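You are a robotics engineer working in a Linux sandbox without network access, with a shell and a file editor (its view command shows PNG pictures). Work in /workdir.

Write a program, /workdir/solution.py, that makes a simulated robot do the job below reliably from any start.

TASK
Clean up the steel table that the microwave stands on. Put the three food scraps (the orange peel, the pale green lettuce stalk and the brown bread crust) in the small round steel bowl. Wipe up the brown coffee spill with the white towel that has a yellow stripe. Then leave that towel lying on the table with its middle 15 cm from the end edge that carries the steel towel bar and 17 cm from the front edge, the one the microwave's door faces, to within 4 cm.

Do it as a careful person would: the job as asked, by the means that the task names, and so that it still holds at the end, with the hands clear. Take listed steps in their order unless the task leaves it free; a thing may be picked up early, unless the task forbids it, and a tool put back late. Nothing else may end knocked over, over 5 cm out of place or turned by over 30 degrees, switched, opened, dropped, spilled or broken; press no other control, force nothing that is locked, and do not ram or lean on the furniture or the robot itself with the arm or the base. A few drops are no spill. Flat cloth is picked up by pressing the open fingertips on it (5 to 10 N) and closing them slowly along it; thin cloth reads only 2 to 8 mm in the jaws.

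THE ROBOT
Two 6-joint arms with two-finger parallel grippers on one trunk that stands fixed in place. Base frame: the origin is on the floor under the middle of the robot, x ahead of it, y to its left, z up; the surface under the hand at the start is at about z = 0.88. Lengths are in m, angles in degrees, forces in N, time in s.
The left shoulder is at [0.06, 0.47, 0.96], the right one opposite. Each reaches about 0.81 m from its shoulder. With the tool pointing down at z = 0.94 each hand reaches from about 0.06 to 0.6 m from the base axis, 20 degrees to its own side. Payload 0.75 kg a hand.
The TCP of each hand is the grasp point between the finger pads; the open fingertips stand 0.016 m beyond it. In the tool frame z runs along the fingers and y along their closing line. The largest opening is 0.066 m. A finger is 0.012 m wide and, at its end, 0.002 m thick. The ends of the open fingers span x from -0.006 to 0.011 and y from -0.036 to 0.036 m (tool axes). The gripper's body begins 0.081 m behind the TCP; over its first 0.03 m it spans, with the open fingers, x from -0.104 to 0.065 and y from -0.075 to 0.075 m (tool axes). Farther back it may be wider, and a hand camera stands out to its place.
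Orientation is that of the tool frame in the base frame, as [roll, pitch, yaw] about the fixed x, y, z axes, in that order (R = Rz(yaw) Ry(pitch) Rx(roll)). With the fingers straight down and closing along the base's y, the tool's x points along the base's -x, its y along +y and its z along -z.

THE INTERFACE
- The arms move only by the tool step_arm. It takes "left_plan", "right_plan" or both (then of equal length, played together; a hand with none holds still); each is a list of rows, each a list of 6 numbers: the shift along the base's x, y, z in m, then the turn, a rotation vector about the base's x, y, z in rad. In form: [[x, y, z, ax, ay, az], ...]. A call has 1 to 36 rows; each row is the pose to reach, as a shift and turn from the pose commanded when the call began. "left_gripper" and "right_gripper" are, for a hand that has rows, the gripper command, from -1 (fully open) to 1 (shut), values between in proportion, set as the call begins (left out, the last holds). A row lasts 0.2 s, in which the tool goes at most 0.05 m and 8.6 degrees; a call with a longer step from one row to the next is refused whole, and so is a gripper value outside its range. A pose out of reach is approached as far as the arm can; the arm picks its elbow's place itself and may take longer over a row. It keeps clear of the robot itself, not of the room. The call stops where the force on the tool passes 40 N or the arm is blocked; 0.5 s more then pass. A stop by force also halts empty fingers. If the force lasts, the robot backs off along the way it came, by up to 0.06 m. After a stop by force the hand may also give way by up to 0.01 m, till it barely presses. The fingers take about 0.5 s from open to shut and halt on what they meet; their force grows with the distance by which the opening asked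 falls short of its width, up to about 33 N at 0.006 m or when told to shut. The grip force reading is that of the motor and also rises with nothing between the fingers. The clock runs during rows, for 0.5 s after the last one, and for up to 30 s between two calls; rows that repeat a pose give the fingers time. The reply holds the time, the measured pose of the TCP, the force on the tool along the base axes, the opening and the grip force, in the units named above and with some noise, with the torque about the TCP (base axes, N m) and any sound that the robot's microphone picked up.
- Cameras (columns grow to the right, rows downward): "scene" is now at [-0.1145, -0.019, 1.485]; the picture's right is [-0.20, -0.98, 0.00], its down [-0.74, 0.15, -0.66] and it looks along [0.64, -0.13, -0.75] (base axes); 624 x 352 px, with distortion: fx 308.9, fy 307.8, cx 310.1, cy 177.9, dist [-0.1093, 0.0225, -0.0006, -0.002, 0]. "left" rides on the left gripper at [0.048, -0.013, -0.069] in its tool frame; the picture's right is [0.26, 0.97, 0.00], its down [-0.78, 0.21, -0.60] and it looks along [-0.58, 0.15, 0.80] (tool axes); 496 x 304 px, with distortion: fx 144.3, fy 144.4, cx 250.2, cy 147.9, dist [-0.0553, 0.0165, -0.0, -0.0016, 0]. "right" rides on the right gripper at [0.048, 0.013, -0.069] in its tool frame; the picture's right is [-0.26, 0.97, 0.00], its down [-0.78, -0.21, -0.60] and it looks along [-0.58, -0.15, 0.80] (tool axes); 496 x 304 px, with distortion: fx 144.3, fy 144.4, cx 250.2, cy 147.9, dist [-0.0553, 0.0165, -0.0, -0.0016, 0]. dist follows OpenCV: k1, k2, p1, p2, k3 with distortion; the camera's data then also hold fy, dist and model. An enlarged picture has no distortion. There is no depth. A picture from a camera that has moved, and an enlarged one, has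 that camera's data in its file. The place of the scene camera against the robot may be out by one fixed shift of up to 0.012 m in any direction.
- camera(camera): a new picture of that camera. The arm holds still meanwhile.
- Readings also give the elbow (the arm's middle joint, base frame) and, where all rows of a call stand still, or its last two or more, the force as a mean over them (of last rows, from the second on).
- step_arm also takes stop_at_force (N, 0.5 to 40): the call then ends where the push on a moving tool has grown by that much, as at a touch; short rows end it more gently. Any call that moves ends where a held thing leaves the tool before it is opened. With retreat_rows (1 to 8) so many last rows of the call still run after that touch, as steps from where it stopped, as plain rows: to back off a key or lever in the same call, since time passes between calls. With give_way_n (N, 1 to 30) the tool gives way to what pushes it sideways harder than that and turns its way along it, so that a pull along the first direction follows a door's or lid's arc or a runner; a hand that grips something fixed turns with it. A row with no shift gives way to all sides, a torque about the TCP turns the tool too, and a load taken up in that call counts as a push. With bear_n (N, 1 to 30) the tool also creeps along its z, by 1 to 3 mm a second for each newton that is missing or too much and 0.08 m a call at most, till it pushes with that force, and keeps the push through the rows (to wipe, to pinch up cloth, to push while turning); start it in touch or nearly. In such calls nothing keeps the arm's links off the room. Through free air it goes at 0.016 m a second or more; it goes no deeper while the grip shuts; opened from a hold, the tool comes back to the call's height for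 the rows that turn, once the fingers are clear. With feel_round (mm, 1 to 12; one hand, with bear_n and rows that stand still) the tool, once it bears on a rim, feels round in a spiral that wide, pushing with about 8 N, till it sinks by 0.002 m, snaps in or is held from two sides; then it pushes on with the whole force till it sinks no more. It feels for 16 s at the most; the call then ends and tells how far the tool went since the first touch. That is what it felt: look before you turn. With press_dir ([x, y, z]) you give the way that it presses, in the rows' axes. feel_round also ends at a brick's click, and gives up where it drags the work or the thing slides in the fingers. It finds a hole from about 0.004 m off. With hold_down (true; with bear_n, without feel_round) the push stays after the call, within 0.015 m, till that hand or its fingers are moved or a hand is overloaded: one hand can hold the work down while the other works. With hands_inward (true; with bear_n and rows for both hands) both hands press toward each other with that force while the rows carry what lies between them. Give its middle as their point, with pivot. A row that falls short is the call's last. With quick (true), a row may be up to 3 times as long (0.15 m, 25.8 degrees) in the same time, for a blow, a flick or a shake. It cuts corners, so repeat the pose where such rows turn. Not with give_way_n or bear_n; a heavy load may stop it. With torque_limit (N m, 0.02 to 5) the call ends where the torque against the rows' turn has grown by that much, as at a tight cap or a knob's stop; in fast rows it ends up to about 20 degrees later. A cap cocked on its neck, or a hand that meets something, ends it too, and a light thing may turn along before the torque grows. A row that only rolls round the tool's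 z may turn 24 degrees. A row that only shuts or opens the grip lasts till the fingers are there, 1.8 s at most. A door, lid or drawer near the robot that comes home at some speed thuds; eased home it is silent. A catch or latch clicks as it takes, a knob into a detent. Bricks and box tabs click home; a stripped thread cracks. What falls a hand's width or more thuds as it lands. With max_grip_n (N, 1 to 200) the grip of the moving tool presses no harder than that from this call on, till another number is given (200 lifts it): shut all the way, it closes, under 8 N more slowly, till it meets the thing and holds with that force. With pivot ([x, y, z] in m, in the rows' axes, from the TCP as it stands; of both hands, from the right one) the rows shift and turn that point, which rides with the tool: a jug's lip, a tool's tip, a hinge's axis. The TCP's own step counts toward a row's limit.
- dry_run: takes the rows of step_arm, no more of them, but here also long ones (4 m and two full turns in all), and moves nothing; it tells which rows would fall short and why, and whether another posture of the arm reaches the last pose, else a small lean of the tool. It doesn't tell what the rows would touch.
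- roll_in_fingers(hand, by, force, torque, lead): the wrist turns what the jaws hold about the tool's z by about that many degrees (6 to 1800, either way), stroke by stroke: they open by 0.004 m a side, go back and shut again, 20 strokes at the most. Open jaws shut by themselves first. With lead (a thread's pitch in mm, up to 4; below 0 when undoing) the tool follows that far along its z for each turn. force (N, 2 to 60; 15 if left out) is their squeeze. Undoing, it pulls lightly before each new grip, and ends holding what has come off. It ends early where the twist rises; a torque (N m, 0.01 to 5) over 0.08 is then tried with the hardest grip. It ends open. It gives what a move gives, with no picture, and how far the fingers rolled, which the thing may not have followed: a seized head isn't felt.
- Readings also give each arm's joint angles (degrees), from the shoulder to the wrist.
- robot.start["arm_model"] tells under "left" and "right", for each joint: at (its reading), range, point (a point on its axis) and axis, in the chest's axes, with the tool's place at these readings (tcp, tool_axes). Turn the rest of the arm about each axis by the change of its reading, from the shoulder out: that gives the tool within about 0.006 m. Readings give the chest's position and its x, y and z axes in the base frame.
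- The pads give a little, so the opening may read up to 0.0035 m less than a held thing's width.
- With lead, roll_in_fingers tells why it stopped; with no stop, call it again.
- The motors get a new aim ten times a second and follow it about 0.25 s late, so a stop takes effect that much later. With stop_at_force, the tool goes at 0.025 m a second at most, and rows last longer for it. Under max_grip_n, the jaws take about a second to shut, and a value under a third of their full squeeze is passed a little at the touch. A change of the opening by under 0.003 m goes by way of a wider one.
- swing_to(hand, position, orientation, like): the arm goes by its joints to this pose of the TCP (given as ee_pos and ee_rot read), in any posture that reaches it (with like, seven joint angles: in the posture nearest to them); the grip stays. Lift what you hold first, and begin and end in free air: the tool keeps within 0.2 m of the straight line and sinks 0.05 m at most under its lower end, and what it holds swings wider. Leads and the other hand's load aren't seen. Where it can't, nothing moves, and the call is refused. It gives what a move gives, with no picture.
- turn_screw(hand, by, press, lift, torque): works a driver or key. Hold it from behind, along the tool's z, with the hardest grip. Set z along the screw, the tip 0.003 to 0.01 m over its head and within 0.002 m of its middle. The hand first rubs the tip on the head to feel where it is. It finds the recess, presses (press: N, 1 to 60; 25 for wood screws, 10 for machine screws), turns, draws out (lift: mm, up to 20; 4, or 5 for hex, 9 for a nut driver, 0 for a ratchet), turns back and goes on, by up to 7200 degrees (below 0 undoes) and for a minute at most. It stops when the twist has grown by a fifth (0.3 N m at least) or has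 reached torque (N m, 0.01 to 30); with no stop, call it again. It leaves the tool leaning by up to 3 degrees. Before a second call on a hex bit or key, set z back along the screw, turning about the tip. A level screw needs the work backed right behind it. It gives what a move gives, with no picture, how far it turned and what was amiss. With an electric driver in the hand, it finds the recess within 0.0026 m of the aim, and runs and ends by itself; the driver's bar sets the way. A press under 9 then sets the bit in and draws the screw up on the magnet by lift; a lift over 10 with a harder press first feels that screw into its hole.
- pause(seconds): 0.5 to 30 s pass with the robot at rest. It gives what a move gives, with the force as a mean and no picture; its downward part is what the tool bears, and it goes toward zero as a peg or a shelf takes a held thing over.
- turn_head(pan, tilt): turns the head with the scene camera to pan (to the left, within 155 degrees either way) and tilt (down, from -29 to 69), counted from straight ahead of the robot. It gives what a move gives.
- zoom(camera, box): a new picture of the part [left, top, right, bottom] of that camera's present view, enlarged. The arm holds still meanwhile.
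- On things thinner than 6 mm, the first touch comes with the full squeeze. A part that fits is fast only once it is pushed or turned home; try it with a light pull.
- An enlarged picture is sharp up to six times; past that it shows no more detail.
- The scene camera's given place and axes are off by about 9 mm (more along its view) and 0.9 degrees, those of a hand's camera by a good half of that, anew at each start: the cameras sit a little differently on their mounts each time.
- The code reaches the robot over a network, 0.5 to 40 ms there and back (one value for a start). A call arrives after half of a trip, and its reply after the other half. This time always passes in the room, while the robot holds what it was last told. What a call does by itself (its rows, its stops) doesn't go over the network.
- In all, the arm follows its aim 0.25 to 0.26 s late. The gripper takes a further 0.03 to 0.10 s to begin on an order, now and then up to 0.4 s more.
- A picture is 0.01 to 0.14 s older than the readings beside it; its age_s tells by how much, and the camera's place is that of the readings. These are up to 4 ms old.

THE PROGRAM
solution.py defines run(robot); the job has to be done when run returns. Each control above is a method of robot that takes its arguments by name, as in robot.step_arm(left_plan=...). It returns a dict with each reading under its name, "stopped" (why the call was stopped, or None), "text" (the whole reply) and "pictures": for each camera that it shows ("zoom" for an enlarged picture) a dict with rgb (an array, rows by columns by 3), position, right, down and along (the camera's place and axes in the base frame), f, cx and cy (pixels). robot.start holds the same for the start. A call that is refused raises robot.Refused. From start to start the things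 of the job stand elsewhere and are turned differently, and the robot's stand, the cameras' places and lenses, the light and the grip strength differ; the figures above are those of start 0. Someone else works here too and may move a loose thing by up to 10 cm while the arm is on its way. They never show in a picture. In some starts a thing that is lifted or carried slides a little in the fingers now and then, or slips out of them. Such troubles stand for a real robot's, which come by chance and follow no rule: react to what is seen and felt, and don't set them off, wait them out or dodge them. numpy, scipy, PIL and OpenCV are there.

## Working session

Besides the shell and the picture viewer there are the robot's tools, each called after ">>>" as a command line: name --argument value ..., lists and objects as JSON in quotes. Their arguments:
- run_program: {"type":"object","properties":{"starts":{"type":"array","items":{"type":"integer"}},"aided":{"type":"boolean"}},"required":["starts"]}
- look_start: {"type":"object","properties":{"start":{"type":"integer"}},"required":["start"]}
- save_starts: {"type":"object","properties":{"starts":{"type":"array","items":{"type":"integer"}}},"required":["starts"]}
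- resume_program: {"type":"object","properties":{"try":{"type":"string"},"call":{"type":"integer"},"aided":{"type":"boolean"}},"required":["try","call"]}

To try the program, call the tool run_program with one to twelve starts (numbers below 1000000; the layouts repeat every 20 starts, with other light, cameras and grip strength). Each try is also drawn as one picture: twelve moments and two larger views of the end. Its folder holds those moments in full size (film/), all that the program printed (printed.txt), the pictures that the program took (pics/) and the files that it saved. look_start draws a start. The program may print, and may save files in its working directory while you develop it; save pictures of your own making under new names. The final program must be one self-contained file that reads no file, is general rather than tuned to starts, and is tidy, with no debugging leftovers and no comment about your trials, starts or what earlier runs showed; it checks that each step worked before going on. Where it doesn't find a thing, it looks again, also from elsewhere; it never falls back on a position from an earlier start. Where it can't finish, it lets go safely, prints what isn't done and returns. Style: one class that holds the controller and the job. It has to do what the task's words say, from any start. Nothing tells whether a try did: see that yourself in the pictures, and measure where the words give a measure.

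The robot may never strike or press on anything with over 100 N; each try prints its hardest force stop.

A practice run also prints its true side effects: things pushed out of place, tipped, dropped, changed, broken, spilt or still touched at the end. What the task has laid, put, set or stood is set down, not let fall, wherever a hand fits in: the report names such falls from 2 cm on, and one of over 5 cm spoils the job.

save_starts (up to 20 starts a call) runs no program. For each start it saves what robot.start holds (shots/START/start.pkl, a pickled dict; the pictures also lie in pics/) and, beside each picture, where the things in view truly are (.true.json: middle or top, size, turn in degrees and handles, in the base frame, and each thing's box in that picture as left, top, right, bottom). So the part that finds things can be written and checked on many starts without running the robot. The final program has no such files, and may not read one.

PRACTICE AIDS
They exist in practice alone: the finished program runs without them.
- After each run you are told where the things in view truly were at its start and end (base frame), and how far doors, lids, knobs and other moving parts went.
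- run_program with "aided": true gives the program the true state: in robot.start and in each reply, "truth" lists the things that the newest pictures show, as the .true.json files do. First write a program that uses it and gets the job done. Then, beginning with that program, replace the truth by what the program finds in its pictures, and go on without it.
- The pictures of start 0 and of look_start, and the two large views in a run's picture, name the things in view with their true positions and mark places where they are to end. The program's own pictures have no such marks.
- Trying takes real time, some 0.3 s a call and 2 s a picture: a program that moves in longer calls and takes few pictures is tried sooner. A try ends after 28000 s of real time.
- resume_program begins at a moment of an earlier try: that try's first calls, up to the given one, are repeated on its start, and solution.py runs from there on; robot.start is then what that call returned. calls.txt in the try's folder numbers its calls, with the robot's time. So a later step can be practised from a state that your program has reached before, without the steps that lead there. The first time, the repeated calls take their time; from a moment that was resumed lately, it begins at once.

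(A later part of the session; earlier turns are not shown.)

>>> run_program --starts '[717,737,757,777,718,711,723,725,755,720,730,726]' --aided true

```text
start 717: the program ran to its end; ended at 457 s after 281 calls; force stops 0; side effects: none; picture: runs/041_start717/film.png
truly, at the start (base frame, m): orange peel middle [0.523, -0.049, 0.887], turned -171.0 degrees; soup bowl middle [0.701, 0.106, 0.906], turned 138.0 degrees; lettuce stalk middle [0.528, -0.137, 0.888], turned 31.0 degrees; bread crust middle [0.721, -0.148, 0.889], turned -41.0 degrees; yellow-striped bar towel middle [0.425, -0.208, 0.884], its own corners [[0.415, -0.094, 0.881], [0.409, -0.098, 0.883], [0.414, -0.102, 0.884], [0.42, -0.104, 0.885]], 26% lying open; microwave time dial middle [0.76, -0.178, 1.037], turned to 0.0 degrees (shut 0.0, open 330.0)
truly, at the end (base frame, m): orange peel middle [0.717, 0.118, 0.91], turned 161.0 degrees; soup bowl middle [0.699, 0.107, 0.906], turned 136.0 degrees; lettuce stalk middle [0.683, 0.116, 0.901], turned 149.0 degrees; bread crust middle [0.676, 0.119, 0.927], turned 78.0 degrees; yellow-striped bar towel middle [0.479, -0.206, 0.885], its own corners [[0.478, -0.094, 0.881], [0.471, -0.098, 0.883], [0.475, -0.1, 0.884], [0.477, -0.101, 0.886]], 26% lying open; microwave table top [0.833, -0.182, 0.88], turned -135.0 degrees
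truly, parts that move: microwave time dial turns from 0 (shut) to 330 (open) degrees: 0 at the start, 0 to 0 on the way, 0 at the end; microwave start button slides from 0 (shut) to 2 (open) mm: -0 at the start, -0 to -0 on the way, -0 at the end; microwave stop button slides from 0 (shut) to 2 (open) mm: -0 at the start, -0 to -0 on the way, -0 at the end; microwave door turns from 0 (shut) to 100 (open) degrees: 0 at the start, 0 to 0 on the way, 0 at the end; microwave turntable turns from 0 (shut) to 90 (open) degrees: 0 at the start, 0 to 0 on the way, 0 at the end
Looking again, because a scrap is no longer where it was.
Done: putting the scraps in the bowl.
Done: leaving the bowl in its place.
Done: wiping up the spill.
Done: laying the towel in its place.
real 1016 sim 457.1 calls 281

start 737: the program ran to its end; ended at 424 s after 270 calls; force stops 0; side effects: none; picture: runs/041_start737/film.png
truly, at the start (base frame, m): orange peel middle [0.523, -0.049, 0.887], turned -171.0 degrees; soup bowl middle [0.701, 0.106, 0.906], turned 138.0 degrees; lettuce stalk middle [0.528, -0.137, 0.888], turned 31.0 degrees; bread crust middle [0.721, -0.148, 0.889], turned -41.0 degrees; yellow-striped bar towel middle [0.425, -0.208, 0.884], its own corners [[0.415, -0.094, 0.881], [0.409, -0.098, 0.883], [0.414, -0.102, 0.884], [0.42, -0.104, 0.885]], 26% lying open
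truly, at the end (base frame, m): orange peel middle [0.687, 0.122, 0.894], turned -122.0 degrees; soup bowl middle [0.694, 0.117, 0.906], turned 137.0 degrees; lettuce stalk middle [0.692, 0.141, 0.909], turned 146.0 degrees; bread crust middle [0.677, 0.109, 0.91], turned 54.0 degrees; yellow-striped bar towel middle [0.478, -0.21, 0.884], its own corners [[0.48, -0.097, 0.881], [0.474, -0.1, 0.883], [0.478, -0.104, 0.884], [0.484, -0.107, 0.885]], 27% lying open; microwave table top [0.833, -0.182, 0.88], turned -135.0 degrees
truly, parts that move: microwave time dial turns from 0 (shut) to 330 (open) degrees: 0 at the start, 0 to 0 on the way, 0 at the end; microwave start button slides from 0 (shut) to 2 (open) mm: -0 at the start, -0 to -0 on the way, -0 at the end; microwave stop button slides from 0 (shut) to 2 (open) mm: -0 at the start, -0 to -0 on the way, -0 at the end; microwave door turns from 0 (shut) to 100 (open) degrees: 0 at the start, 0 to 0 on the way, 0 at the end; microwave turntable turns from 0 (shut) to 90 (open) degrees: 0 at the start, 0 to 0 on the way, 0 at the end
Done: putting the scraps in the bowl.
Done: leaving the bowl in its place.
Done: wiping up the spill.
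Done: laying the towel in its place.
real 975 sim 424.2 calls 270

start 757: the program ran to its end; ended at 409 s after 251 calls; force stops 0; side effects: none; picture: runs/041_start757/film.png
truly, at the start (base frame, m): orange peel middle [0.523, -0.049, 0.887], turned -171.0 degrees; soup bowl middle [0.701, 0.106, 0.906], turned 138.0 degrees; lettuce stalk middle [0.528, -0.137, 0.888], turned 31.0 degrees; bread crust middle [0.721, -0.148, 0.889], turned -41.0 degrees; yellow-striped bar towel middle [0.425, -0.208, 0.884], its own corners [[0.415, -0.094, 0.881], [0.409, -0.098, 0.883], [0.414, -0.102, 0.884], [0.42, -0.104, 0.885]], 26% lying open
truly, at the end (base frame, m): orange peel middle [0.7, 0.115, 0.894], turned -119.0 degrees; soup bowl middle [0.699, 0.109, 0.906], turned 141.0 degrees; lettuce stalk middle [0.689, 0.118, 0.909], turned 149.0 degrees; bread crust middle [0.684, 0.089, 0.91], turned 52.0 degrees; yellow-striped bar towel middle [0.477, -0.21, 0.884], its own corners [[0.468, -0.096, 0.881], [0.462, -0.101, 0.883], [0.466, -0.104, 0.884], [0.478, -0.108, 0.886]], 27% lying open; microwave table top [0.833, -0.182, 0.88], turned -135.0 degrees
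truly, parts that move: microwave time dial turns from 0 (shut) to 330 (open) degrees: 0 at the start, 0 to 0 on the way, 0 at the end; microwave start button slides from 0 (shut) to 2 (open) mm: -0 at the start, -0 to -0 on the way, -0 at the end; microwave stop button slides from 0 (shut) to 2 (open) mm: -0 at the start, -0 to -0 on the way, -0 at the end; microwave door turns from 0 (shut) to 100 (open) degrees: 0 at the start, 0 to 0 on the way, 0 at the end; microwave turntable turns from 0 (shut) to 90 (open) degrees: 0 at the start, 0 to 0 on the way, 0 at the end
Done: putting the scraps in the bowl.
Done: leaving the bowl in its place.
Done: wiping up the spill.
Done: laying the towel in its place.
real 906 sim 409.4 calls 251

start 777: the program ran to its end; ended at 671 s after 413 calls; force stops 0; side effects: none; picture: runs/041_start777/film.png
truly, at the start (base frame, m): orange peel middle [0.523, -0.049, 0.887], turned -171.0 degrees; soup bowl middle [0.701, 0.106, 0.906], turned 138.0 degrees; lettuce stalk middle [0.528, -0.137, 0.888], turned 31.0 degrees; bread crust middle [0.721, -0.148, 0.889], turned -41.0 degrees; yellow-striped bar towel middle [0.425, -0.208, 0.884], its own corners [[0.415, -0.094, 0.881], [0.409, -0.098, 0.883], [0.414, -0.102, 0.884], [0.42, -0.104, 0.885]], 26% lying open
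truly, at the end (base frame, m): orange peel middle [0.653, 0.086, 0.9], turned 135.0 degrees; soup bowl middle [0.676, 0.101, 0.906], turned 144.0 degrees; lettuce stalk middle [0.67, 0.115, 0.903], turned 154.0 degrees; bread crust middle [0.663, 0.099, 0.922], turned -24.0 degrees; yellow-striped bar towel middle [0.486, -0.219, 0.886], its own corners [[0.469, -0.107, 0.881], [0.463, -0.112, 0.882], [0.462, -0.117, 0.884], [0.464, -0.117, 0.885]], 26% lying open; microwave table top [0.833, -0.182, 0.88], turned -135.0 degrees
truly, parts that move: microwave time dial turns from 0 (shut) to 330 (open) degrees: 0 at the start, 0 to 0 on the way, 0 at the end; microwave start button slides from 0 (shut) to 2 (open) mm: -0 at the start, -0 to 0.1 on the way, -0 at the end; microwave stop button slides from 0 (shut) to 2 (open) mm: -0 at the start, -0 to -0 on the way, -0 at the end; microwave door turns from 0 (shut) to 100 (open) degrees: 0 at the start, 0 to 0 on the way, 0 at the end; microwave turntable turns from 0 (shut) to 90 (open) degrees: 0 at the start, 0 to 990.6 on the way, 990.6 at the end
Looking again, because the fingers touched something above the table.
Looking again, because the fingers touched something above the table.
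Looking again, because the fingers touched something above the table.
Looking again, because the fingers touched something above the table.
Looking again, because the fingers touched something above the table.
Looking again, because the fingers touched something above the table.
Looking again, because the fingers touched something above the table.
Looking again, because the fingers touched something above the table.
Done: putting the scraps in the bowl.
Done: leaving the bowl in its place.
Done: wiping up the spill.
Done: laying the towel in its place.
real 1432 sim 670.6 calls 413

start 718: the program ran to its end; ended at 994 s after 463 calls; force stops 0; side effects: soup bowl was pushed out of place; picture: runs/041_start718/film.png
truly, at the start (base frame, m): orange peel middle [0.322, -0.192, 0.887], turned 24.0 degrees; soup bowl middle [0.4, 0.09, 0.906], turned 85.0 degrees; lettuce stalk middle [0.406, -0.179, 0.888], turned -43.0 degrees; bread crust middle [0.539, 0.063, 0.889], turned 55.0 degrees; yellow-striped bar towel middle [0.348, -0.297, 0.884], its own corners [[0.26, -0.223, 0.881], [0.259, -0.23, 0.883], [0.265, -0.23, 0.884], [0.271, -0.226, 0.885]], 26% lying open; oil bottle lid middle [0.43, 0.63, 1.083], turned -90.0 degrees; hot sauce bottle lid middle [0.5, 0.53, 1.083], turned -90.0 degrees; oil bottle middle [0.43, 0.63, 0.984], turned -90.0 degrees; hot sauce bottle middle [0.5, 0.53, 0.984], turned -90.0 degrees; microwave time dial middle [0.563, -0.038, 1.037], turned to 0.0 degrees (shut 0.0, open 330.0); microwave start button middle [0.572, -0.06, 0.929], slid to -0.0 (shut 0.0, open 0.002); microwave door middle [0.588, 0.206, 1.031], turned to 0.0 degrees (shut 0.0, open 100.0); dip cup middle [0.37, 0.8, 0.898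], turned -90.0 degrees; microwave stop button middle [0.572, -0.016, 0.929], slid to -0.0 (shut 0.0, open 0.002)
truly, at the end (base frame, m): orange peel middle [0.423, 0.108, 0.904], turned 86.0 degrees; soup bowl middle [0.409, 0.11, 0.906], turned 121.0 degrees; lettuce stalk middle [0.401, 0.112, 0.895], turned 89.0 degrees; bread crust middle [0.437, 0.102, 0.914], turned 82.0 degrees; yellow-striped bar towel middle [0.388, -0.261, 0.885], its own corners [[0.32, -0.162, 0.881], [0.306, -0.192, 0.881], [0.312, -0.189, 0.884], [0.322, -0.2, 0.888]], 28% lying open; oil bottle lid middle [0.43, 0.63, 1.083], turned -90.0 degrees; oil bottle middle [0.43, 0.63, 0.984], turned -90.0 degrees; dip cup middle [0.37, 0.8, 0.898], turned -90.0 degrees; hot sauce bottle lid middle [0.5, 0.53, 1.083], turned -90.0 degrees; dip cup middle [0.37, 0.9, 0.898], turned -90.0 degrees; hot sauce bottle middle [0.5, 0.53, 0.984], turned -90.0 degrees
truly, parts that move: microwave time dial turns from 0 (shut) to 330 (open) degrees: 0 at the start, 0 to 0 on the way, 0 at the end; microwave start button slides from 0 (shut) to 2 (open) mm: -0 at the start, -0 to -0 on the way, -0 at the end; microwave door turns from 0 (shut) to 100 (open) degrees: 0 at the start, 0 to 0 on the way, 0 at the end; microwave stop button slides from 0 (shut) to 2 (open) mm: -0 at the start, -0 to -0 on the way, -0 at the end; microwave turntable turns from 0 (shut) to 90 (open) degrees: 0 at the start, 0 to 0 on the way, 0 at the end
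Looking again, because a scrap is no longer where it was.
Looking again, because the bowl is no longer where it was.
Looking again, because a scrap is no longer where it was.
Looking again, because a scrap is no longer where it was.
Looking again, because a scrap is no longer where it was.
Looking again, because a scrap is no longer where it was.
Looking again, because a scrap is no longer where it was.
Looking again, because a scrap is no longer where it was.
Looking again, because a scrap is no longer where it was.
Looking again, because a scrap is no longer where it was.
Looking again, because the fingers closed on nothing.
Looking again, because a scrap is no longer where it was.
Not done: putting the scraps in the bowl, because the bowl or a scrap was not found.
Done: leaving the bowl in its place.
Done: wiping up the spill.
Done: laying the towel in its place.
real 1812 sim 993.8 calls 463

start 711: the program ran to its end; ended at 374 s after 245 calls; force stops 0; side effects: none; picture: runs/041_start711/film.png
truly, at the start (base frame, m): orange peel middle [0.265, 0.458, 0.887], turned 117.0 degrees; soup bowl middle [0.345, 0.6, 0.906], turned -55.0 degrees; lettuce stalk middle [0.48, 0.421, 0.888], turned -69.0 degrees; bread crust middle [0.526, 0.568, 0.889], turned -102.0 degrees; yellow-striped bar towel middle [0.348, 0.303, 0.884], its own corners [[0.26, 0.377, 0.881], [0.259, 0.37, 0.883], [0.265, 0.37, 0.884], [0.271, 0.374, 0.885]], 26% lying open; microwave time dial middle [0.563, 0.561, 1.037], turned to 0.0 degrees (shut 0.0, open 330.0)
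truly, at the end (base frame, m): orange peel middle [0.321, 0.588, 0.91], turned -158.0 degrees; soup bowl middle [0.346, 0.594, 0.906], turned -61.0 degrees; lettuce stalk middle [0.361, 0.609, 0.902], turned 34.0 degrees; bread crust middle [0.359, 0.572, 0.911], turned -136.0 degrees; yellow-striped bar towel middle [0.404, 0.338, 0.885], its own corners [[0.327, 0.425, 0.881], [0.326, 0.41, 0.883], [0.329, 0.411, 0.884], [0.336, 0.414, 0.885]], 27% lying open
truly, parts that move: microwave time dial turns from 0 (shut) to 330 (open) degrees: 0 at the start, 0 to 0 on the way, 0 at the end; microwave start button slides from 0 (shut) to 2 (open) mm: -0 at the start, -0 to -0 on the way, -0 at the end; microwave stop button slides from 0 (shut) to 2 (open) mm: -0 at the start, -0 to -0 on the way, -0 at the end; microwave door turns from 0 (shut) to 100 (open) degrees: 0 at the start, 0 to 0 on the way, 0 at the end; microwave turntable turns from 0 (shut) to 90 (open) degrees: 0 at the start, 0 to 0 on the way, 0 at the end
Looking again, because a scrap is no longer where it was.
Done: putting the scraps in the bowl.
Done: leaving the bowl in its place.
Done: wiping up the spill.
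Done: laying the towel in its place.
real 860 sim 373.5 calls 245

start 723: the program ran to its end; ended at 314 s after 194 calls; force stops 0; side effects: none; picture: runs/041_start723/film.png
truly, at the start (base frame, m): orange peel middle [0.439, -0.126, 0.887], turned -43.0 degrees; soup bowl middle [0.573, -0.065, 0.906], turned 69.0 degrees; lettuce stalk middle [0.534, -0.252, 0.888], turned -2.0 degrees; bread crust middle [0.692, -0.272, 0.889], turned 61.0 degrees; yellow-striped bar towel middle [0.39, -0.314, 0.884], its own corners [[0.38, -0.2, 0.881], [0.374, -0.204, 0.883], [0.379, -0.208, 0.884], [0.385, -0.21, 0.885]], 26% lying open; microwave time dial middle [0.724, -0.284, 1.037], turned to 0.0 degrees (shut 0.0, open 330.0); microwave start button middle [0.715, -0.305, 0.929], slid to -0.0 (shut 0.0, open 0.002); microwave stop button middle [0.746, -0.274, 0.929], slid to -0.0 (shut 0.0, open 0.002)
truly, at the end (base frame, m): orange peel middle [0.547, -0.073, 0.91], turned 24.0 degrees; soup bowl middle [0.573, -0.067, 0.906], turned 70.0 degrees; lettuce stalk middle [0.568, -0.057, 0.897], turned 35.0 degrees; bread crust middle [0.595, -0.079, 0.912], turned 101.0 degrees; yellow-striped bar towel middle [0.451, -0.323, 0.884], its own corners [[0.439, -0.209, 0.881], [0.433, -0.213, 0.883], [0.438, -0.217, 0.884], [0.45, -0.221, 0.886]], 29% lying open
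truly, parts that move: microwave time dial turns from 0 (shut) to 330 (open) degrees: 0 at the start, 0 to 0 on the way, 0 at the end; microwave start button slides from 0 (shut) to 2 (open) mm: -0 at the start, -0 to -0 on the way, -0 at the end; microwave stop button slides from 0 (shut) to 2 (open) mm: -0 at the start, -0 to -0 on the way, -0 at the end; microwave door turns from 0 (shut) to 100 (open) degrees: 0 at the start, 0 to 0 on the way, 0 at the end; microwave turntable turns from 0 (shut) to 90 (open) degrees: 0 at the start, 0 to 0 on the way, 0 at the end
Done: putting the scraps in the bowl.
Done: leaving the bowl in its place.
Done: wiping up the spill.
Done: laying the towel in its place.
real 757 sim 314.2 calls 194

start 725: the program ran to its end; ended at 445 s after 277 calls; force stops 0; side effects: none; picture: runs/041_start725/film.png
truly, at the start (base frame, m): orange peel middle [0.426, -0.004, 0.887], turned 21.0 degrees; soup bowl middle [0.701, 0.136, 0.906], turned -47.0 degrees; lettuce stalk middle [0.568, -0.173, 0.888], turned -171.0 degrees; bread crust middle [0.66, -0.054, 0.889], turned -20.0 degrees; yellow-striped bar towel middle [0.39, -0.173, 0.884], its own corners [[0.38, -0.058, 0.881], [0.374, -0.063, 0.883], [0.379, -0.067, 0.884], [0.385, -0.068, 0.885]], 26% lying open; microwave table top [0.798, -0.147, 0.88], turned -135.0 degrees; microwave time dial middle [0.724, -0.142, 1.037], turned to 0.0 degrees (shut 0.0, open 330.0); microwave start button middle [0.715, -0.164, 0.929], slid to -0.0 (shut 0.0, open 0.002)
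truly, at the end (base frame, m): orange peel middle [0.69, 0.14, 0.894], turned -19.0 degrees; soup bowl middle [0.689, 0.132, 0.906], turned -43.0 degrees; lettuce stalk middle [0.688, 0.155, 0.909], turned -36.0 degrees; bread crust middle [0.669, 0.113, 0.91], turned 65.0 degrees; yellow-striped bar towel middle [0.441, -0.175, 0.886], its own corners [[0.442, -0.066, 0.881], [0.437, -0.069, 0.882], [0.446, -0.078, 0.884], [0.443, -0.071, 0.886]], 25% lying open; microwave table top [0.798, -0.147, 0.88], turned -135.0 degrees
truly, parts that move: microwave time dial turns from 0 (shut) to 330 (open) degrees: 0 at the start, 0 to 0 on the way, 0 at the end; microwave start button slides from 0 (shut) to 2 (open) mm: -0 at the start, -0 to -0 on the way, -0 at the end; microwave stop button slides from 0 (shut) to 2 (open) mm: -0 at the start, -0 to -0 on the way, -0 at the end; microwave door turns from 0 (shut) to 100 (open) degrees: 0 at the start, 0 to 0 on the way, 0 at the end; microwave turntable turns from 0 (shut) to 90 (open) degrees: 0 at the start, 0 to 0 on the way, 0 at the end
Looking again, because a scrap is no longer where it was.
Done: putting the scraps in the bowl.
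Done: leaving the bowl in its place.
Done: wiping up the spill.
Done: laying the towel in its place.
real 975 sim 445.3 calls 277

start 755: the program ran to its end; ended at 351 s after 218 calls; force stops 0; side effects: none; picture: runs/041_start755/film.png
truly, at the start (base frame, m): orange peel middle [0.461, -0.085, 0.887], turned -104.0 degrees; soup bowl middle [0.6, 0.012, 0.906], turned -61.0 degrees; lettuce stalk middle [0.616, -0.17, 0.888], turned -140.0 degrees; bread crust middle [0.667, -0.339, 0.889], turned -121.0 degrees; yellow-striped bar towel middle [0.39, -0.244, 0.884], its own corners [[0.38, -0.129, 0.881], [0.374, -0.133, 0.883], [0.379, -0.137, 0.884], [0.385, -0.139, 0.885]], 26% lying open; microwave time dial middle [0.724, -0.213, 1.037], turned to 0.0 degrees (shut 0.0, open 330.0); microwave start button middle [0.715, -0.235, 0.929], slid to -0.0 (shut 0.0, open 0.002)
truly, at the end (base frame, m): orange peel middle [0.615, -0.015, 0.913], turned -57.0 degrees; soup bowl middle [0.6, 0.007, 0.906], turned -60.0 degrees; lettuce stalk middle [0.581, 0.03, 0.906], turned -151.0 degrees; bread crust middle [0.589, -0.004, 0.899], turned -45.0 degrees; yellow-striped bar towel middle [0.452, -0.246, 0.884], its own corners [[0.455, -0.134, 0.881], [0.449, -0.137, 0.883], [0.453, -0.141, 0.885], [0.466, -0.145, 0.886]], 27% lying open; microwave table top [0.798, -0.218, 0.88], turned -135.0 degrees
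truly, parts that move: microwave time dial turns from 0 (shut) to 330 (open) degrees: 0 at the start, 0 to 0 on the way, 0 at the end; microwave start button slides from 0 (shut) to 2 (open) mm: -0 at the start, -0 to -0 on the way, -0 at the end; microwave stop button slides from 0 (shut) to 2 (open) mm: -0 at the start, -0 to -0 on the way, -0 at the end; microwave door turns from 0 (shut) to 100 (open) degrees: 0 at the start, 0 to 0 on the way, 0 at the end; microwave turntable turns from 0 (shut) to 90 (open) degrees: 0 at the start, 0 to 0 on the way, 0 at the end
Looking again, because a scrap is no longer where it was.
Done: putting the scraps in the bowl.
Done: leaving the bowl in its place.
Done: wiping up the spill.
Done: laying the towel in its place.
real 842 sim 350.9 calls 218

start 720: the program ran to its end; ended at 436 s after 261 calls; force stops 0; side effects: none; picture: runs/041_start720/film.png
truly, at the start (base frame, m): orange peel middle [0.47, -0.028, 0.887], turned 31.0 degrees; soup bowl middle [0.718, 0.151, 0.906], turned 8.0 degrees; lettuce stalk middle [0.639, -0.181, 0.888], turned -2.0 degrees; bread crust middle [0.602, -0.088, 0.889], turned -134.0 degrees; yellow-striped bar towel middle [0.425, -0.208, 0.884], its own corners [[0.415, -0.094, 0.881], [0.409, -0.098, 0.883], [0.414, -0.102, 0.884], [0.42, -0.104, 0.885]], 26% lying open
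truly, at the end (base frame, m): orange peel middle [0.701, 0.171, 0.9], turned 64.0 degrees; soup bowl middle [0.718, 0.154, 0.906], turned 10.0 degrees; lettuce stalk middle [0.742, 0.152, 0.918], turned 160.0 degrees; bread crust middle [0.728, 0.145, 0.903], turned -30.0 degrees; yellow-striped bar towel middle [0.48, -0.215, 0.885], its own corners [[0.465, -0.102, 0.881], [0.46, -0.107, 0.882], [0.462, -0.115, 0.884], [0.493, -0.114, 0.881]], 26% lying open; microwave table top [0.833, -0.182, 0.88], turned -135.0 degrees
truly, parts that move: microwave time dial turns from 0 (shut) to 330 (open) degrees: 0 at the start, 0 to 0 on the way, 0 at the end; microwave start button slides from 0 (shut) to 2 (open) mm: -0 at the start, -0 to -0 on the way, -0 at the end; microwave stop button slides from 0 (shut) to 2 (open) mm: -0 at the start, -0 to -0 on the way, -0 at the end; microwave door turns from 0 (shut) to 100 (open) degrees: 0 at the start, 0 to 0 on the way, 0 at the end; microwave turntable turns from 0 (shut) to 90 (open) degrees: 0 at the start, 0 to 0 on the way, 0 at the end
Looking again, because a scrap is no longer where it was.
Done: putting the scraps in the bowl.
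Done: leaving the bowl in its place.
Done: wiping up the spill.
Done: laying the towel in its place.
real 977 sim 435.5 calls 261

start 730: the program ran to its end; ended at 433 s after 253 calls; force stops 0; side effects: none; picture: runs/041_start730/film.png
truly, at the start (base frame, m): orange peel middle [0.456, -0.047, 0.887], turned 62.0 degrees; soup bowl middle [0.68, 0.178, 0.906], turned 100.0 degrees; lettuce stalk middle [0.409, -0.011, 0.888], turned 33.0 degrees; bread crust middle [0.665, -0.175, 0.889], turned -60.0 degrees; yellow-striped bar towel middle [0.39, -0.173, 0.884], its own corners [[0.38, -0.058, 0.881], [0.374, -0.063, 0.883], [0.379, -0.067, 0.884], [0.385, -0.068, 0.885]], 26% lying open; microwave table top [0.798, -0.147, 0.88], turned -135.0 degrees; microwave time dial middle [0.724, -0.142, 1.037], turned to 0.0 degrees (shut 0.0, open 330.0); microwave start button middle [0.715, -0.164, 0.929], slid to -0.0 (shut 0.0, open 0.002)
truly, at the end (base frame, m): orange peel middle [0.64, 0.187, 0.9], turned 69.0 degrees; soup bowl middle [0.669, 0.177, 0.906], turned 103.0 degrees; lettuce stalk middle [0.686, 0.164, 0.901], turned 139.0 degrees; bread crust middle [0.655, 0.184, 0.917], turned 62.0 degrees; yellow-striped bar towel middle [0.445, -0.175, 0.884], its own corners [[0.439, -0.059, 0.881], [0.432, -0.063, 0.882], [0.445, -0.075, 0.884], [0.445, -0.073, 0.886]], 27% lying open
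truly, parts that move: microwave time dial turns from 0 (shut) to 330 (open) degrees: 0 at the start, 0 to 0 on the way, 0 at the end; microwave start button slides from 0 (shut) to 2 (open) mm: -0 at the start, -0 to -0 on the way, -0 at the end; microwave stop button slides from 0 (shut) to 2 (open) mm: -0 at the start, -0 to -0 on the way, -0 at the end; microwave door turns from 0 (shut) to 100 (open) degrees: 0 at the start, 0 to 0 on the way, 0 at the end; microwave turntable turns from 0 (shut) to 90 (open) degrees: 0 at the start, 0 to 0 on the way, 0 at the end
Looking again, because a scrap is no longer where it was.
Looking again, because a scrap is no longer where it was.
Looking again, because a scrap is no longer where it was.
Done: putting the scraps in the bowl.
Done: leaving the bowl in its place.
Done: wiping up the spill.
Done: laying the towel in its place.
real 987 sim 433.3 calls 253

start 726: the program ran to its end; ended at 370 s after 227 calls; force stops 0; side effects: none; picture: runs/041_start726/film.png
truly, at the start (base frame, m): orange peel middle [0.267, -0.054, 0.887], turned -14.0 degrees; soup bowl middle [0.396, 0.18, 0.906], turned 167.0 degrees; lettuce stalk middle [0.427, -0.058, 0.888], turned 31.0 degrees; bread crust middle [0.503, 0.041, 0.889], turned 132.0 degrees; yellow-striped bar towel middle [0.348, -0.297, 0.884], its own corners [[0.26, -0.223, 0.881], [0.259, -0.23, 0.883], [0.265, -0.23, 0.884], [0.271, -0.226, 0.885]], 26% lying open; microwave time dial middle [0.563, -0.038, 1.037], turned to 0.0 degrees (shut 0.0, open 330.0); microwave door middle [0.588, 0.206, 1.031], turned to 0.0 degrees (shut 0.0, open 100.0); microwave stop button middle [0.572, -0.016, 0.929], slid to -0.0 (shut 0.0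, open 0.002); microwave start button middle [0.572, -0.06, 0.929], slid to -0.0 (shut 0.0, open 0.002)
truly, at the end (base frame, m): orange peel middle [0.384, 0.197, 0.901], turned -36.0 degrees; soup bowl middle [0.405, 0.181, 0.906], turned 170.0 degrees; lettuce stalk middle [0.432, 0.19, 0.921], turned -14.0 degrees; bread crust middle [0.415, 0.175, 0.905], turned 58.0 degrees; yellow-striped bar towel middle [0.395, -0.257, 0.886], its own corners [[0.318, -0.167, 0.881], [0.313, -0.19, 0.883], [0.318, -0.189, 0.884], [0.322, -0.188, 0.885]], 27% lying open; oil bottle lid middle [0.43, 0.63, 1.083], turned -90.0 degrees; oil bottle middle [0.43, 0.63, 0.984], turned -90.0 degrees; hot sauce bottle lid middle [0.5, 0.53, 1.083], turned -90.0 degrees; hot sauce bottle middle [0.5, 0.53, 0.984], turned -90.0 degrees
truly, parts that move: microwave time dial turns from 0 (shut) to 330 (open) degrees: 0 at the start, 0 to 0 on the way, 0 at the end; microwave door turns from 0 (shut) to 100 (open) degrees: 0 at the start, 0 to 0 on the way, 0 at the end; microwave stop button slides from 0 (shut) to 2 (open) mm: -0 at the start, -0 to -0 on the way, -0 at the end; microwave start button slides from 0 (shut) to 2 (open) mm: -0 at the start, -0 to -0 on the way, -0 at the end; microwave turntable turns from 0 (shut) to 90 (open) degrees: 0 at the start, 0 to 0 on the way, 0 at the end
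Done: putting the scraps in the bowl.
Done: leaving the bowl in its place.
Done: wiping up the spill.
Done: laying the towel in its place.
real 898 sim 369.8 calls 227
```

```bash
cd /workdir; grep -v '^      truth' runs/041_start777/log.txt | grep -n -E 'click|sink|TROUBLE|choose_scrap|check_scrap|locate' | cut -c1-230 | sed -n 1,75p
```

```text
9:locate_table [] -> None [[0.2637, -0.194], [0.6884, -0.7254], [0.3622, 0.3367]]
37:choose_scrap [] -> [{'xy': [0.52, -0.052], 'turn': 7.9031, 'size': [0.0525, 0.0364], 'whole': True}, 'left', True] 
48:check_scrap ['left', {'xy': [0.5208, -0.0431], 'turn': 8.9501, 'size': [0.0525, 0.0364], 'whole': True}] -> None [0.0008, 0.0089]
56:check_scrap ['left', {'xy': [0.5141, -0.0487], 'turn': 6.1017, 'size': [0.0525, 0.0364], 'whole': True}] -> None [-0.0059, 0.0034]
63:check_scrap ['left', {'xy': [0.5119, -0.049], 'turn': 8.1152, 'size': [0.0525, 0.0364], 'whole': True}] -> None [-0.0081, 0.003]
68:sink ['left', [0.4935, -0.0479, 0.8985, -13.8983, 52.0]] -> 0.0004 
88:sink ['left', [0.6407, 0.1007, 0.922, -45.4498, 40.0]] -> 0.0015 
111:choose_scrap [] -> [{'xy': [0.5165, -0.1354], 'turn': 29.372, 'size': [0.0607, 0.0274], 'whole': True}, 'right', False] 
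121:check_scrap ['right', {'xy': [0.5471, -0.1458], 'turn': 31.5057, 'size': [0.0607, 0.0274], 'whole': True}] -> None [0.0225, -0.0073]
129:check_scrap ['right', {'xy': [0.5488, -0.1453], 'turn': 30.2102, 'size': [0.0607, 0.0274], 'whole': True}] -> None [0.0242, -0.0069]
136:check_scrap ['right', {'xy': [0.5481, -0.147], 'turn': 30.9766, 'size': [0.0607, 0.0274], 'whole': True}] -> None [0.0235, -0.0085]
141:sink ['right', [0.5455, -0.1485, 0.8984, 30.2102, 16.0]] -> 0.0009 
155:sink ['right', [0.4971, -0.0863, 0.8994, 105.0, 32.0]] -> 0.0097 
179:choose_scrap [] -> [{'xy': [0.4727, -0.0738], 'turn': 105.1645, 'size': [0.0623, 0.0266], 'whole': True}, 'left', True] 
190:check_scrap ['left', {'xy': [0.477, -0.0758], 'turn': 105.6843, 'size': [0.0623, 0.0266], 'whole': True}] -> None [-0.0038, 0.001]
197:check_scrap ['left', {'xy': [0.4786, -0.076], 'turn': 104.9219, 'size': [0.0623, 0.0266], 'whole': True}] -> None [-0.0022, 0.0008]
202:sink ['left', [0.4759, -0.0688, 0.8992, -69.3157, 44.0]] -> 0.0001 
220:sink ['left', [0.6462, 0.1118, 0.928, -31.4435, 45.0]] -> -0.0012 
239:choose_scrap [] -> [{'xy': [0.7143, -0.1518], 'turn': 139.433, 'size': [0.0415, 0.0378], 'whole': True}, 'right', False] 
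250:check_scrap ['right', {'xy': [0.7486, -0.1628], 'turn': 138.677, 'size': [0.0415, 0.0378], 'whole': True}] -> None [0.0322, -0.0101]
257:check_scrap ['right', {'xy': [0.7524, -0.1655], 'turn': 138.1189, 'size': [0.0415, 0.0378], 'whole': True}] -> None [0.036, -0.0128]
265:sink ['right', [0.7362, -0.1702, 0.8985, 13.677, 52.0]] -> 0.0138 
266:pick_up TROUBLE the fingers touched something above the table
284:choose_scrap [] -> [{'xy': [0.7135, -0.1535], 'turn': 138.5688, 'size': [0.0425, 0.0379], 'whole': True}, 'right', False] 
294:check_scrap ['right', {'xy': [0.7485, -0.1658], 'turn': 139.8196, 'size': [0.0425, 0.0379], 'whole': True}] -> None [0.0329, -0.0114]
301:check_scrap ['right', {'xy': [0.7531, -0.1678], 'turn': 137.631, 'size': [0.0425, 0.0379], 'whole': True}] -> None [0.0375, -0.0135]
308:sink ['right', [0.737, -0.1728, 0.8985, 14.8196, 52.0]] -> 0.0135 
309:pick_up TROUBLE the fingers touched something above the table
327:choose_scrap [] -> [{'xy': [0.7128, -0.1556], 'turn': 142.3574, 'size': [0.0419, 0.0381], 'whole': True}, 'right', False] 
337:check_scrap ['right', {'xy': [0.7469, -0.1663], 'turn': 139.8231, 'size': [0.0419, 0.0381], 'whole': True}] -> None [0.0319, -0.0099]
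344:check_scrap ['right', {'xy': [0.7515, -0.1694], 'turn': 137.8613, 'size': [0.0419, 0.0381], 'whole': True}] -> None [0.0366, -0.0129]
352:sink ['right', [0.7354, -0.1744, 0.8985, 14.8231, 52.0]] -> 0.0139 
353:pick_up TROUBLE the fingers touched something above the table
371:choose_scrap [] -> [{'xy': [0.7113, -0.1577], 'turn': 142.2581, 'size': [0.0421, 0.038], 'whole': True}, 'right', False] 
381:check_scrap ['right', {'xy': [0.7458, -0.169], 'turn': 143.536, 'size': [0.0421, 0.038], 'whole': True}] -> None [0.0323, -0.0105]
388:check_scrap ['right', {'xy': [0.7514, -0.1708], 'turn': 137.7253, 'size': [0.0421, 0.038], 'whole': True}] -> None [0.0379, -0.0122]
394:sink ['right', [0.7356, -0.1768, 0.8985, 18.536, 52.0]] -> 0.0163 
395:pick_up TROUBLE the fingers touched something above the table
413:choose_scrap [] -> [{'xy': [0.7113, -0.1577], 'turn': 142.2581, 'size': [0.0421, 0.038], 'whole': True}, 'right', False] 
423:check_scrap ['right', {'xy': [0.7459, -0.1682], 'turn': 140.1434, 'size': [0.0421, 0.038], 'whole': True}] -> None [0.0324, -0.0096]
430:check_scrap ['right', {'xy': [0.7507, -0.1705], 'turn': 142.24, 'size': [0.0421, 0.038], 'whole': True}] -> None [0.0372, -0.012]
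436:sink ['right', [0.7346, -0.1757, 0.8985, 15.1434, 52.0]] -> 0.0145 
437:pick_up TROUBLE the fingers touched something above the table
455:choose_scrap [] -> [{'xy': [0.7117, -0.1597], 'turn': 142.2067, 'size': [0.042, 0.038], 'whole': True}, 'right', False] 
465:check_scrap ['right', {'xy': [0.7457, -0.1713], 'turn': 143.2744, 'size': [0.042, 0.038], 'whole': True}] -> None [0.0318, -0.0108]
472:check_scrap ['right', {'xy': [0.7514, -0.1721], 'turn': 140.6569, 'size': [0.042, 0.038], 'whole': True}] -> None [0.0375, -0.0116]
480:sink ['right', [0.7356, -0.1781, 0.8985, 18.2744, 52.0]] -> 0.0139 
481:pick_up TROUBLE the fingers touched something above the table
499:choose_scrap [] -> [{'xy': [0.7104, -0.1611], 'turn': 143.4922, 'size': [0.0425, 0.0374], 'whole': True}, 'right', False] 
510:check_scrap ['right', {'xy': [0.7448, -0.1719], 'turn': 142.1408, 'size': [0.0425, 0.0374], 'whole': True}] -> None [0.0323, -0.01]
517:check_scrap ['right', {'xy': [0.75, -0.1746], 'turn': 139.7816, 'size': [0.0425, 0.0374], 'whole': True}] -> None [0.0374, -0.0127]
524:sink ['right', [0.7341, -0.1802, 0.8985, 17.1408, 52.0]] -> 0.0141 
525:pick_up TROUBLE the fingers touched something above the table
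543:choose_scrap [] -> [{'xy': [0.7097, -0.1626], 'turn': 144.301, 'size': [0.0415, 0.0376], 'whole': True}, 'right', False] 
553:check_scrap ['right', {'xy': [0.7443, -0.1756], 'turn': 147.4319, 'size': [0.0415, 0.0376], 'whole': True}] -> None [0.0324, -0.0122]
560:check_scrap ['right', {'xy': [0.7468, -0.179], 'turn': 142.4104, 'size': [0.0415, 0.0376], 'whole': True}] -> None [0.0349, -0.0156]
567:sink ['right', [0.7299, -0.1789, 0.8985, 2.4319, 52.0]] -> 0.0124 
568:pick_up TROUBLE the fingers touched something above the table
586:choose_scrap [] -> [{'xy': [0.7101, -0.1627], 'turn': 144.2853, 'size': [0.0423, 0.0378], 'whole': True}, 'right', False] 
596:check_scrap ['right', {'xy': [0.7435, -0.1778], 'turn': 143.437, 'size': [0.0423, 0.0378], 'whole': True}] -> None [0.0312, -0.0143]
603:check_scrap ['right', {'xy': [0.7479, -0.1788], 'turn': 143.5051, 'size': [0.0423, 0.0378], 'whole': True}] -> None [0.0356, -0.0153]
609:sink ['right', [0.7315, -0.1784, 0.8985, 3.437, 52.0]] -> 0.0 
623:sink ['right', [0.5015, -0.0839, 0.8993, -30.0, 40.0]] -> 0.0018 
645:choose_scrap [] -> [{'xy': [0.4766, -0.0777], 'turn': 21.0108, 'size': [0.0405, 0.0375], 'whole': True}, 'left', True] 
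656:check_scrap ['left', {'xy': [0.4742, -0.0804], 'turn': 19.7633, 'size': [0.0405, 0.0375], 'whole': True}] -> None [-0.0046, -0.0019]
663:check_scrap ['left', {'xy': [0.4749, -0.0804], 'turn': 19.9759, 'size': [0.0405, 0.0375], 'whole': True}] -> None [-0.0039, -0.0019]
667:sink ['left', [0.4723, -0.0732, 0.8992, -70.2367, 44.0]] -> 0.0012 
688:sink ['left', [0.6486, 0.1031, 0.9315, -31.9536, 50.0]] -> 0.0071 
705:sink ['left', [0.6476, 0.101, 0.934, -16.9536, 50.0]] -> 0.004 
754:sink ['right', [0.4533, -0.2263, 0.9034, 44.0804, 16.0]] -> 0.0009 
832:sink ['right', [0.4861, -0.2349, 0.9034, 43.6439, 16.0]] -> 0.0006 
```

```bash
cd /workdir; grep -v '^      truth' runs/041_start718/log.txt | grep -n -E 'click|TROUBLE|choose_scrap|check_scrap|locate|plan_room \[\] -> \[|slide_bowl|put_in|set_down' | cut -c1-230 | sed -n 1,75p
```

```text
9:locate_table [] -> None [[0.2433, -0.4086], [1.0, 0.0087], [0.3675, 0.3432]]
33:choose_scrap [] -> [{'xy': [0.4155, -0.1798], 'turn': 137.0601, 'size': [0.0618, 0.0245], 'whole': True}, 'right', True] 
43:check_scrap ['right', {'xy': [0.4051, -0.1689], 'turn': 137.7764, 'size': [0.0618, 0.0245], 'whole': True}] -> None [-0.0103, 0.0108]
51:check_scrap ['right', {'xy': [0.4082, -0.1667], 'turn': 136.402, 'size': [0.0618, 0.0245], 'whole': True}] -> None [-0.0072, 0.0131]
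58:check_scrap ['right', {'xy': [0.4077, -0.1659], 'turn': 136.2858, 'size': [0.0618, 0.0245], 'whole': True}] -> None [-0.0078, 0.0139]
88:put_in_bowl ['right'] -> None [[0.0072, 0.0116, 0.9081]]
106:choose_scrap [] -> [{'xy': [0.3234, -0.1788], 'turn': 24.7922, 'size': [0.0503, 0.0355], 'whole': True}, 'left', True] 
117:check_scrap TROUBLE a scrap is no longer where it was
118:pick_up TROUBLE a scrap is no longer where it was
137:choose_scrap [] -> [{'xy': [0.3233, -0.1787], 'turn': 24.5915, 'size': [0.0504, 0.0355], 'whole': True}, 'left', True] 
148:check_scrap ['left', {'xy': [0.3078, -0.1888], 'turn': 24.4353, 'size': [0.0504, 0.0355], 'whole': True}] -> None [-0.0233, 0.0038]
156:check_scrap ['left', {'xy': [0.3041, -0.1864], 'turn': 24.7537, 'size': [0.0504, 0.0355], 'whole': True}] -> None [-0.027, 0.0062]
163:check_scrap ['left', {'xy': [0.3024, -0.1855], 'turn': 24.0494, 'size': [0.0504, 0.0355], 'whole': True}] -> None [-0.0287, 0.0071]
192:put_in_bowl ['left'] -> None [[0.0072, 0.0116, 0.9081], [0.0172, -0.02, 0.9108]]
204:plan_room [] -> ['left', [-0.0693, 0.04]] 
215:check_scrap ['left', {'xy': [0.526, 0.0609], 'turn': 146.3077, 'size': [0.0406, 0.0401], 'whole': False}] -> None [-0.0225, -0.0018]
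232:slide_bowl ['left', [-0.0693, 0.04]] -> None 
248:choose_scrap [] -> [{'xy': [0.5258, 0.0608], 'turn': 145.472, 'size': [0.0409, 0.0398], 'whole': True}, 'left', True] 
258:check_scrap ['left', {'xy': [0.5192, 0.0626], 'turn': 146.4842, 'size': [0.0409, 0.0398], 'whole': True}] -> None [-0.0292, 0.0001]
265:check_scrap ['left', {'xy': [0.5192, 0.0626], 'turn': 146.4842, 'size': [0.0409, 0.0398], 'whole': True}] -> None [-0.0292, 0.0001]
280:check_bowl TROUBLE the bowl is no longer where it was
281:put_in_bowl TROUBLE the bowl is no longer where it was
291:set_down ['left', [0.3155, 0.0024, 0.896, -75.0, 0.0]] -> None 
330:choose_scrap [] -> [{'xy': [0.3123, -0.3289], 'turn': 3.265, 'size': [0.0681, 0.0254], 'whole': True}, 'right', True] 
340:check_scrap TROUBLE a scrap is no longer where it was
341:pick_up TROUBLE a scrap is no longer where it was
379:choose_scrap [] -> [{'xy': [0.3111, -0.3294], 'turn': 179.8863, 'size': [0.0738, 0.0273], 'whole': True}, 'right', True] 
389:check_scrap TROUBLE a scrap is no longer where it was
390:pick_up TROUBLE a scrap is no longer where it was
417:choose_scrap [] -> [{'xy': [0.2912, -0.1694], 'turn': 2.1086, 'size': [0.0526, 0.0472], 'whole': True}, 'right', True] 
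427:check_scrap TROUBLE a scrap is no longer where it was
428:pick_up TROUBLE a scrap is no longer where it was
455:choose_scrap [] -> [{'xy': [0.3461, -0.3321], 'turn': 177.8895, 'size': [0.0754, 0.0247], 'whole': True}, 'right', True] 
465:check_scrap TROUBLE a scrap is no longer where it was
466:pick_up TROUBLE a scrap is no longer where it was
499:choose_scrap [] -> [{'xy': [0.3642, -0.1591], 'turn': 97.3332, 'size': [0.0545, 0.0271], 'whole': True}, 'left', True] 
510:check_scrap TROUBLE a scrap is no longer where it was
511:pick_up TROUBLE a scrap is no longer where it was
550:choose_scrap [] -> [{'xy': [0.2995, -0.3298], 'turn': 2.2967, 'size': [0.0477, 0.0249], 'whole': True}, 'right', True] 
560:check_scrap TROUBLE a scrap is no longer where it was
561:pick_up TROUBLE a scrap is no longer where it was
588:choose_scrap [] -> [{'xy': [0.2946, -0.1745], 'turn': 173.9523, 'size': [0.0475, 0.042], 'whole': True}, 'left', True] 
599:check_scrap TROUBLE a scrap is no longer where it was
600:pick_up TROUBLE a scrap is no longer where it was
639:choose_scrap [] -> [{'xy': [0.2996, -0.3324], 'turn': 178.4296, 'size': [0.0482, 0.0266], 'whole': True}, 'right', True] 
649:check_scrap TROUBLE a scrap is no longer where it was
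650:pick_up TROUBLE a scrap is no longer where it was
677:choose_scrap [] -> [{'xy': [0.2929, -0.1768], 'turn': 170.205, 'size': [0.0406, 0.0338], 'whole': True}, 'left', True] 
688:check_scrap ['left', {'xy': [0.2896, -0.1687], 'turn': 192.8236, 'size': [0.0406, 0.0338], 'whole': True}] -> None [-0.0111, 0.0221]
696:check_scrap ['left', {'xy': [0.2896, -0.1687], 'turn': 192.8236, 'size': [0.0406, 0.0338], 'whole': True}] -> None [-0.0111, 0.0221]
703:check_scrap ['left', {'xy': [0.2896, -0.1687], 'turn': 192.8236, 'size': [0.0406, 0.0338], 'whole': True}] -> None [-0.0111, 0.0221]
711:pick_up TROUBLE the fingers closed on nothing
747:choose_scrap [] -> [{'xy': [0.3456, -0.1832], 'turn': 101.8107, 'size': [0.0531, 0.0314], 'whole': True}, 'right', True] 
757:check_scrap TROUBLE a scrap is no longer where it was
758:pick_up TROUBLE a scrap is no longer where it was
867:slide_bowl ['left', [0.086, 0.036]] -> None 
897:slide_bowl ['left', [-0.002, -0.02]] -> None 
```

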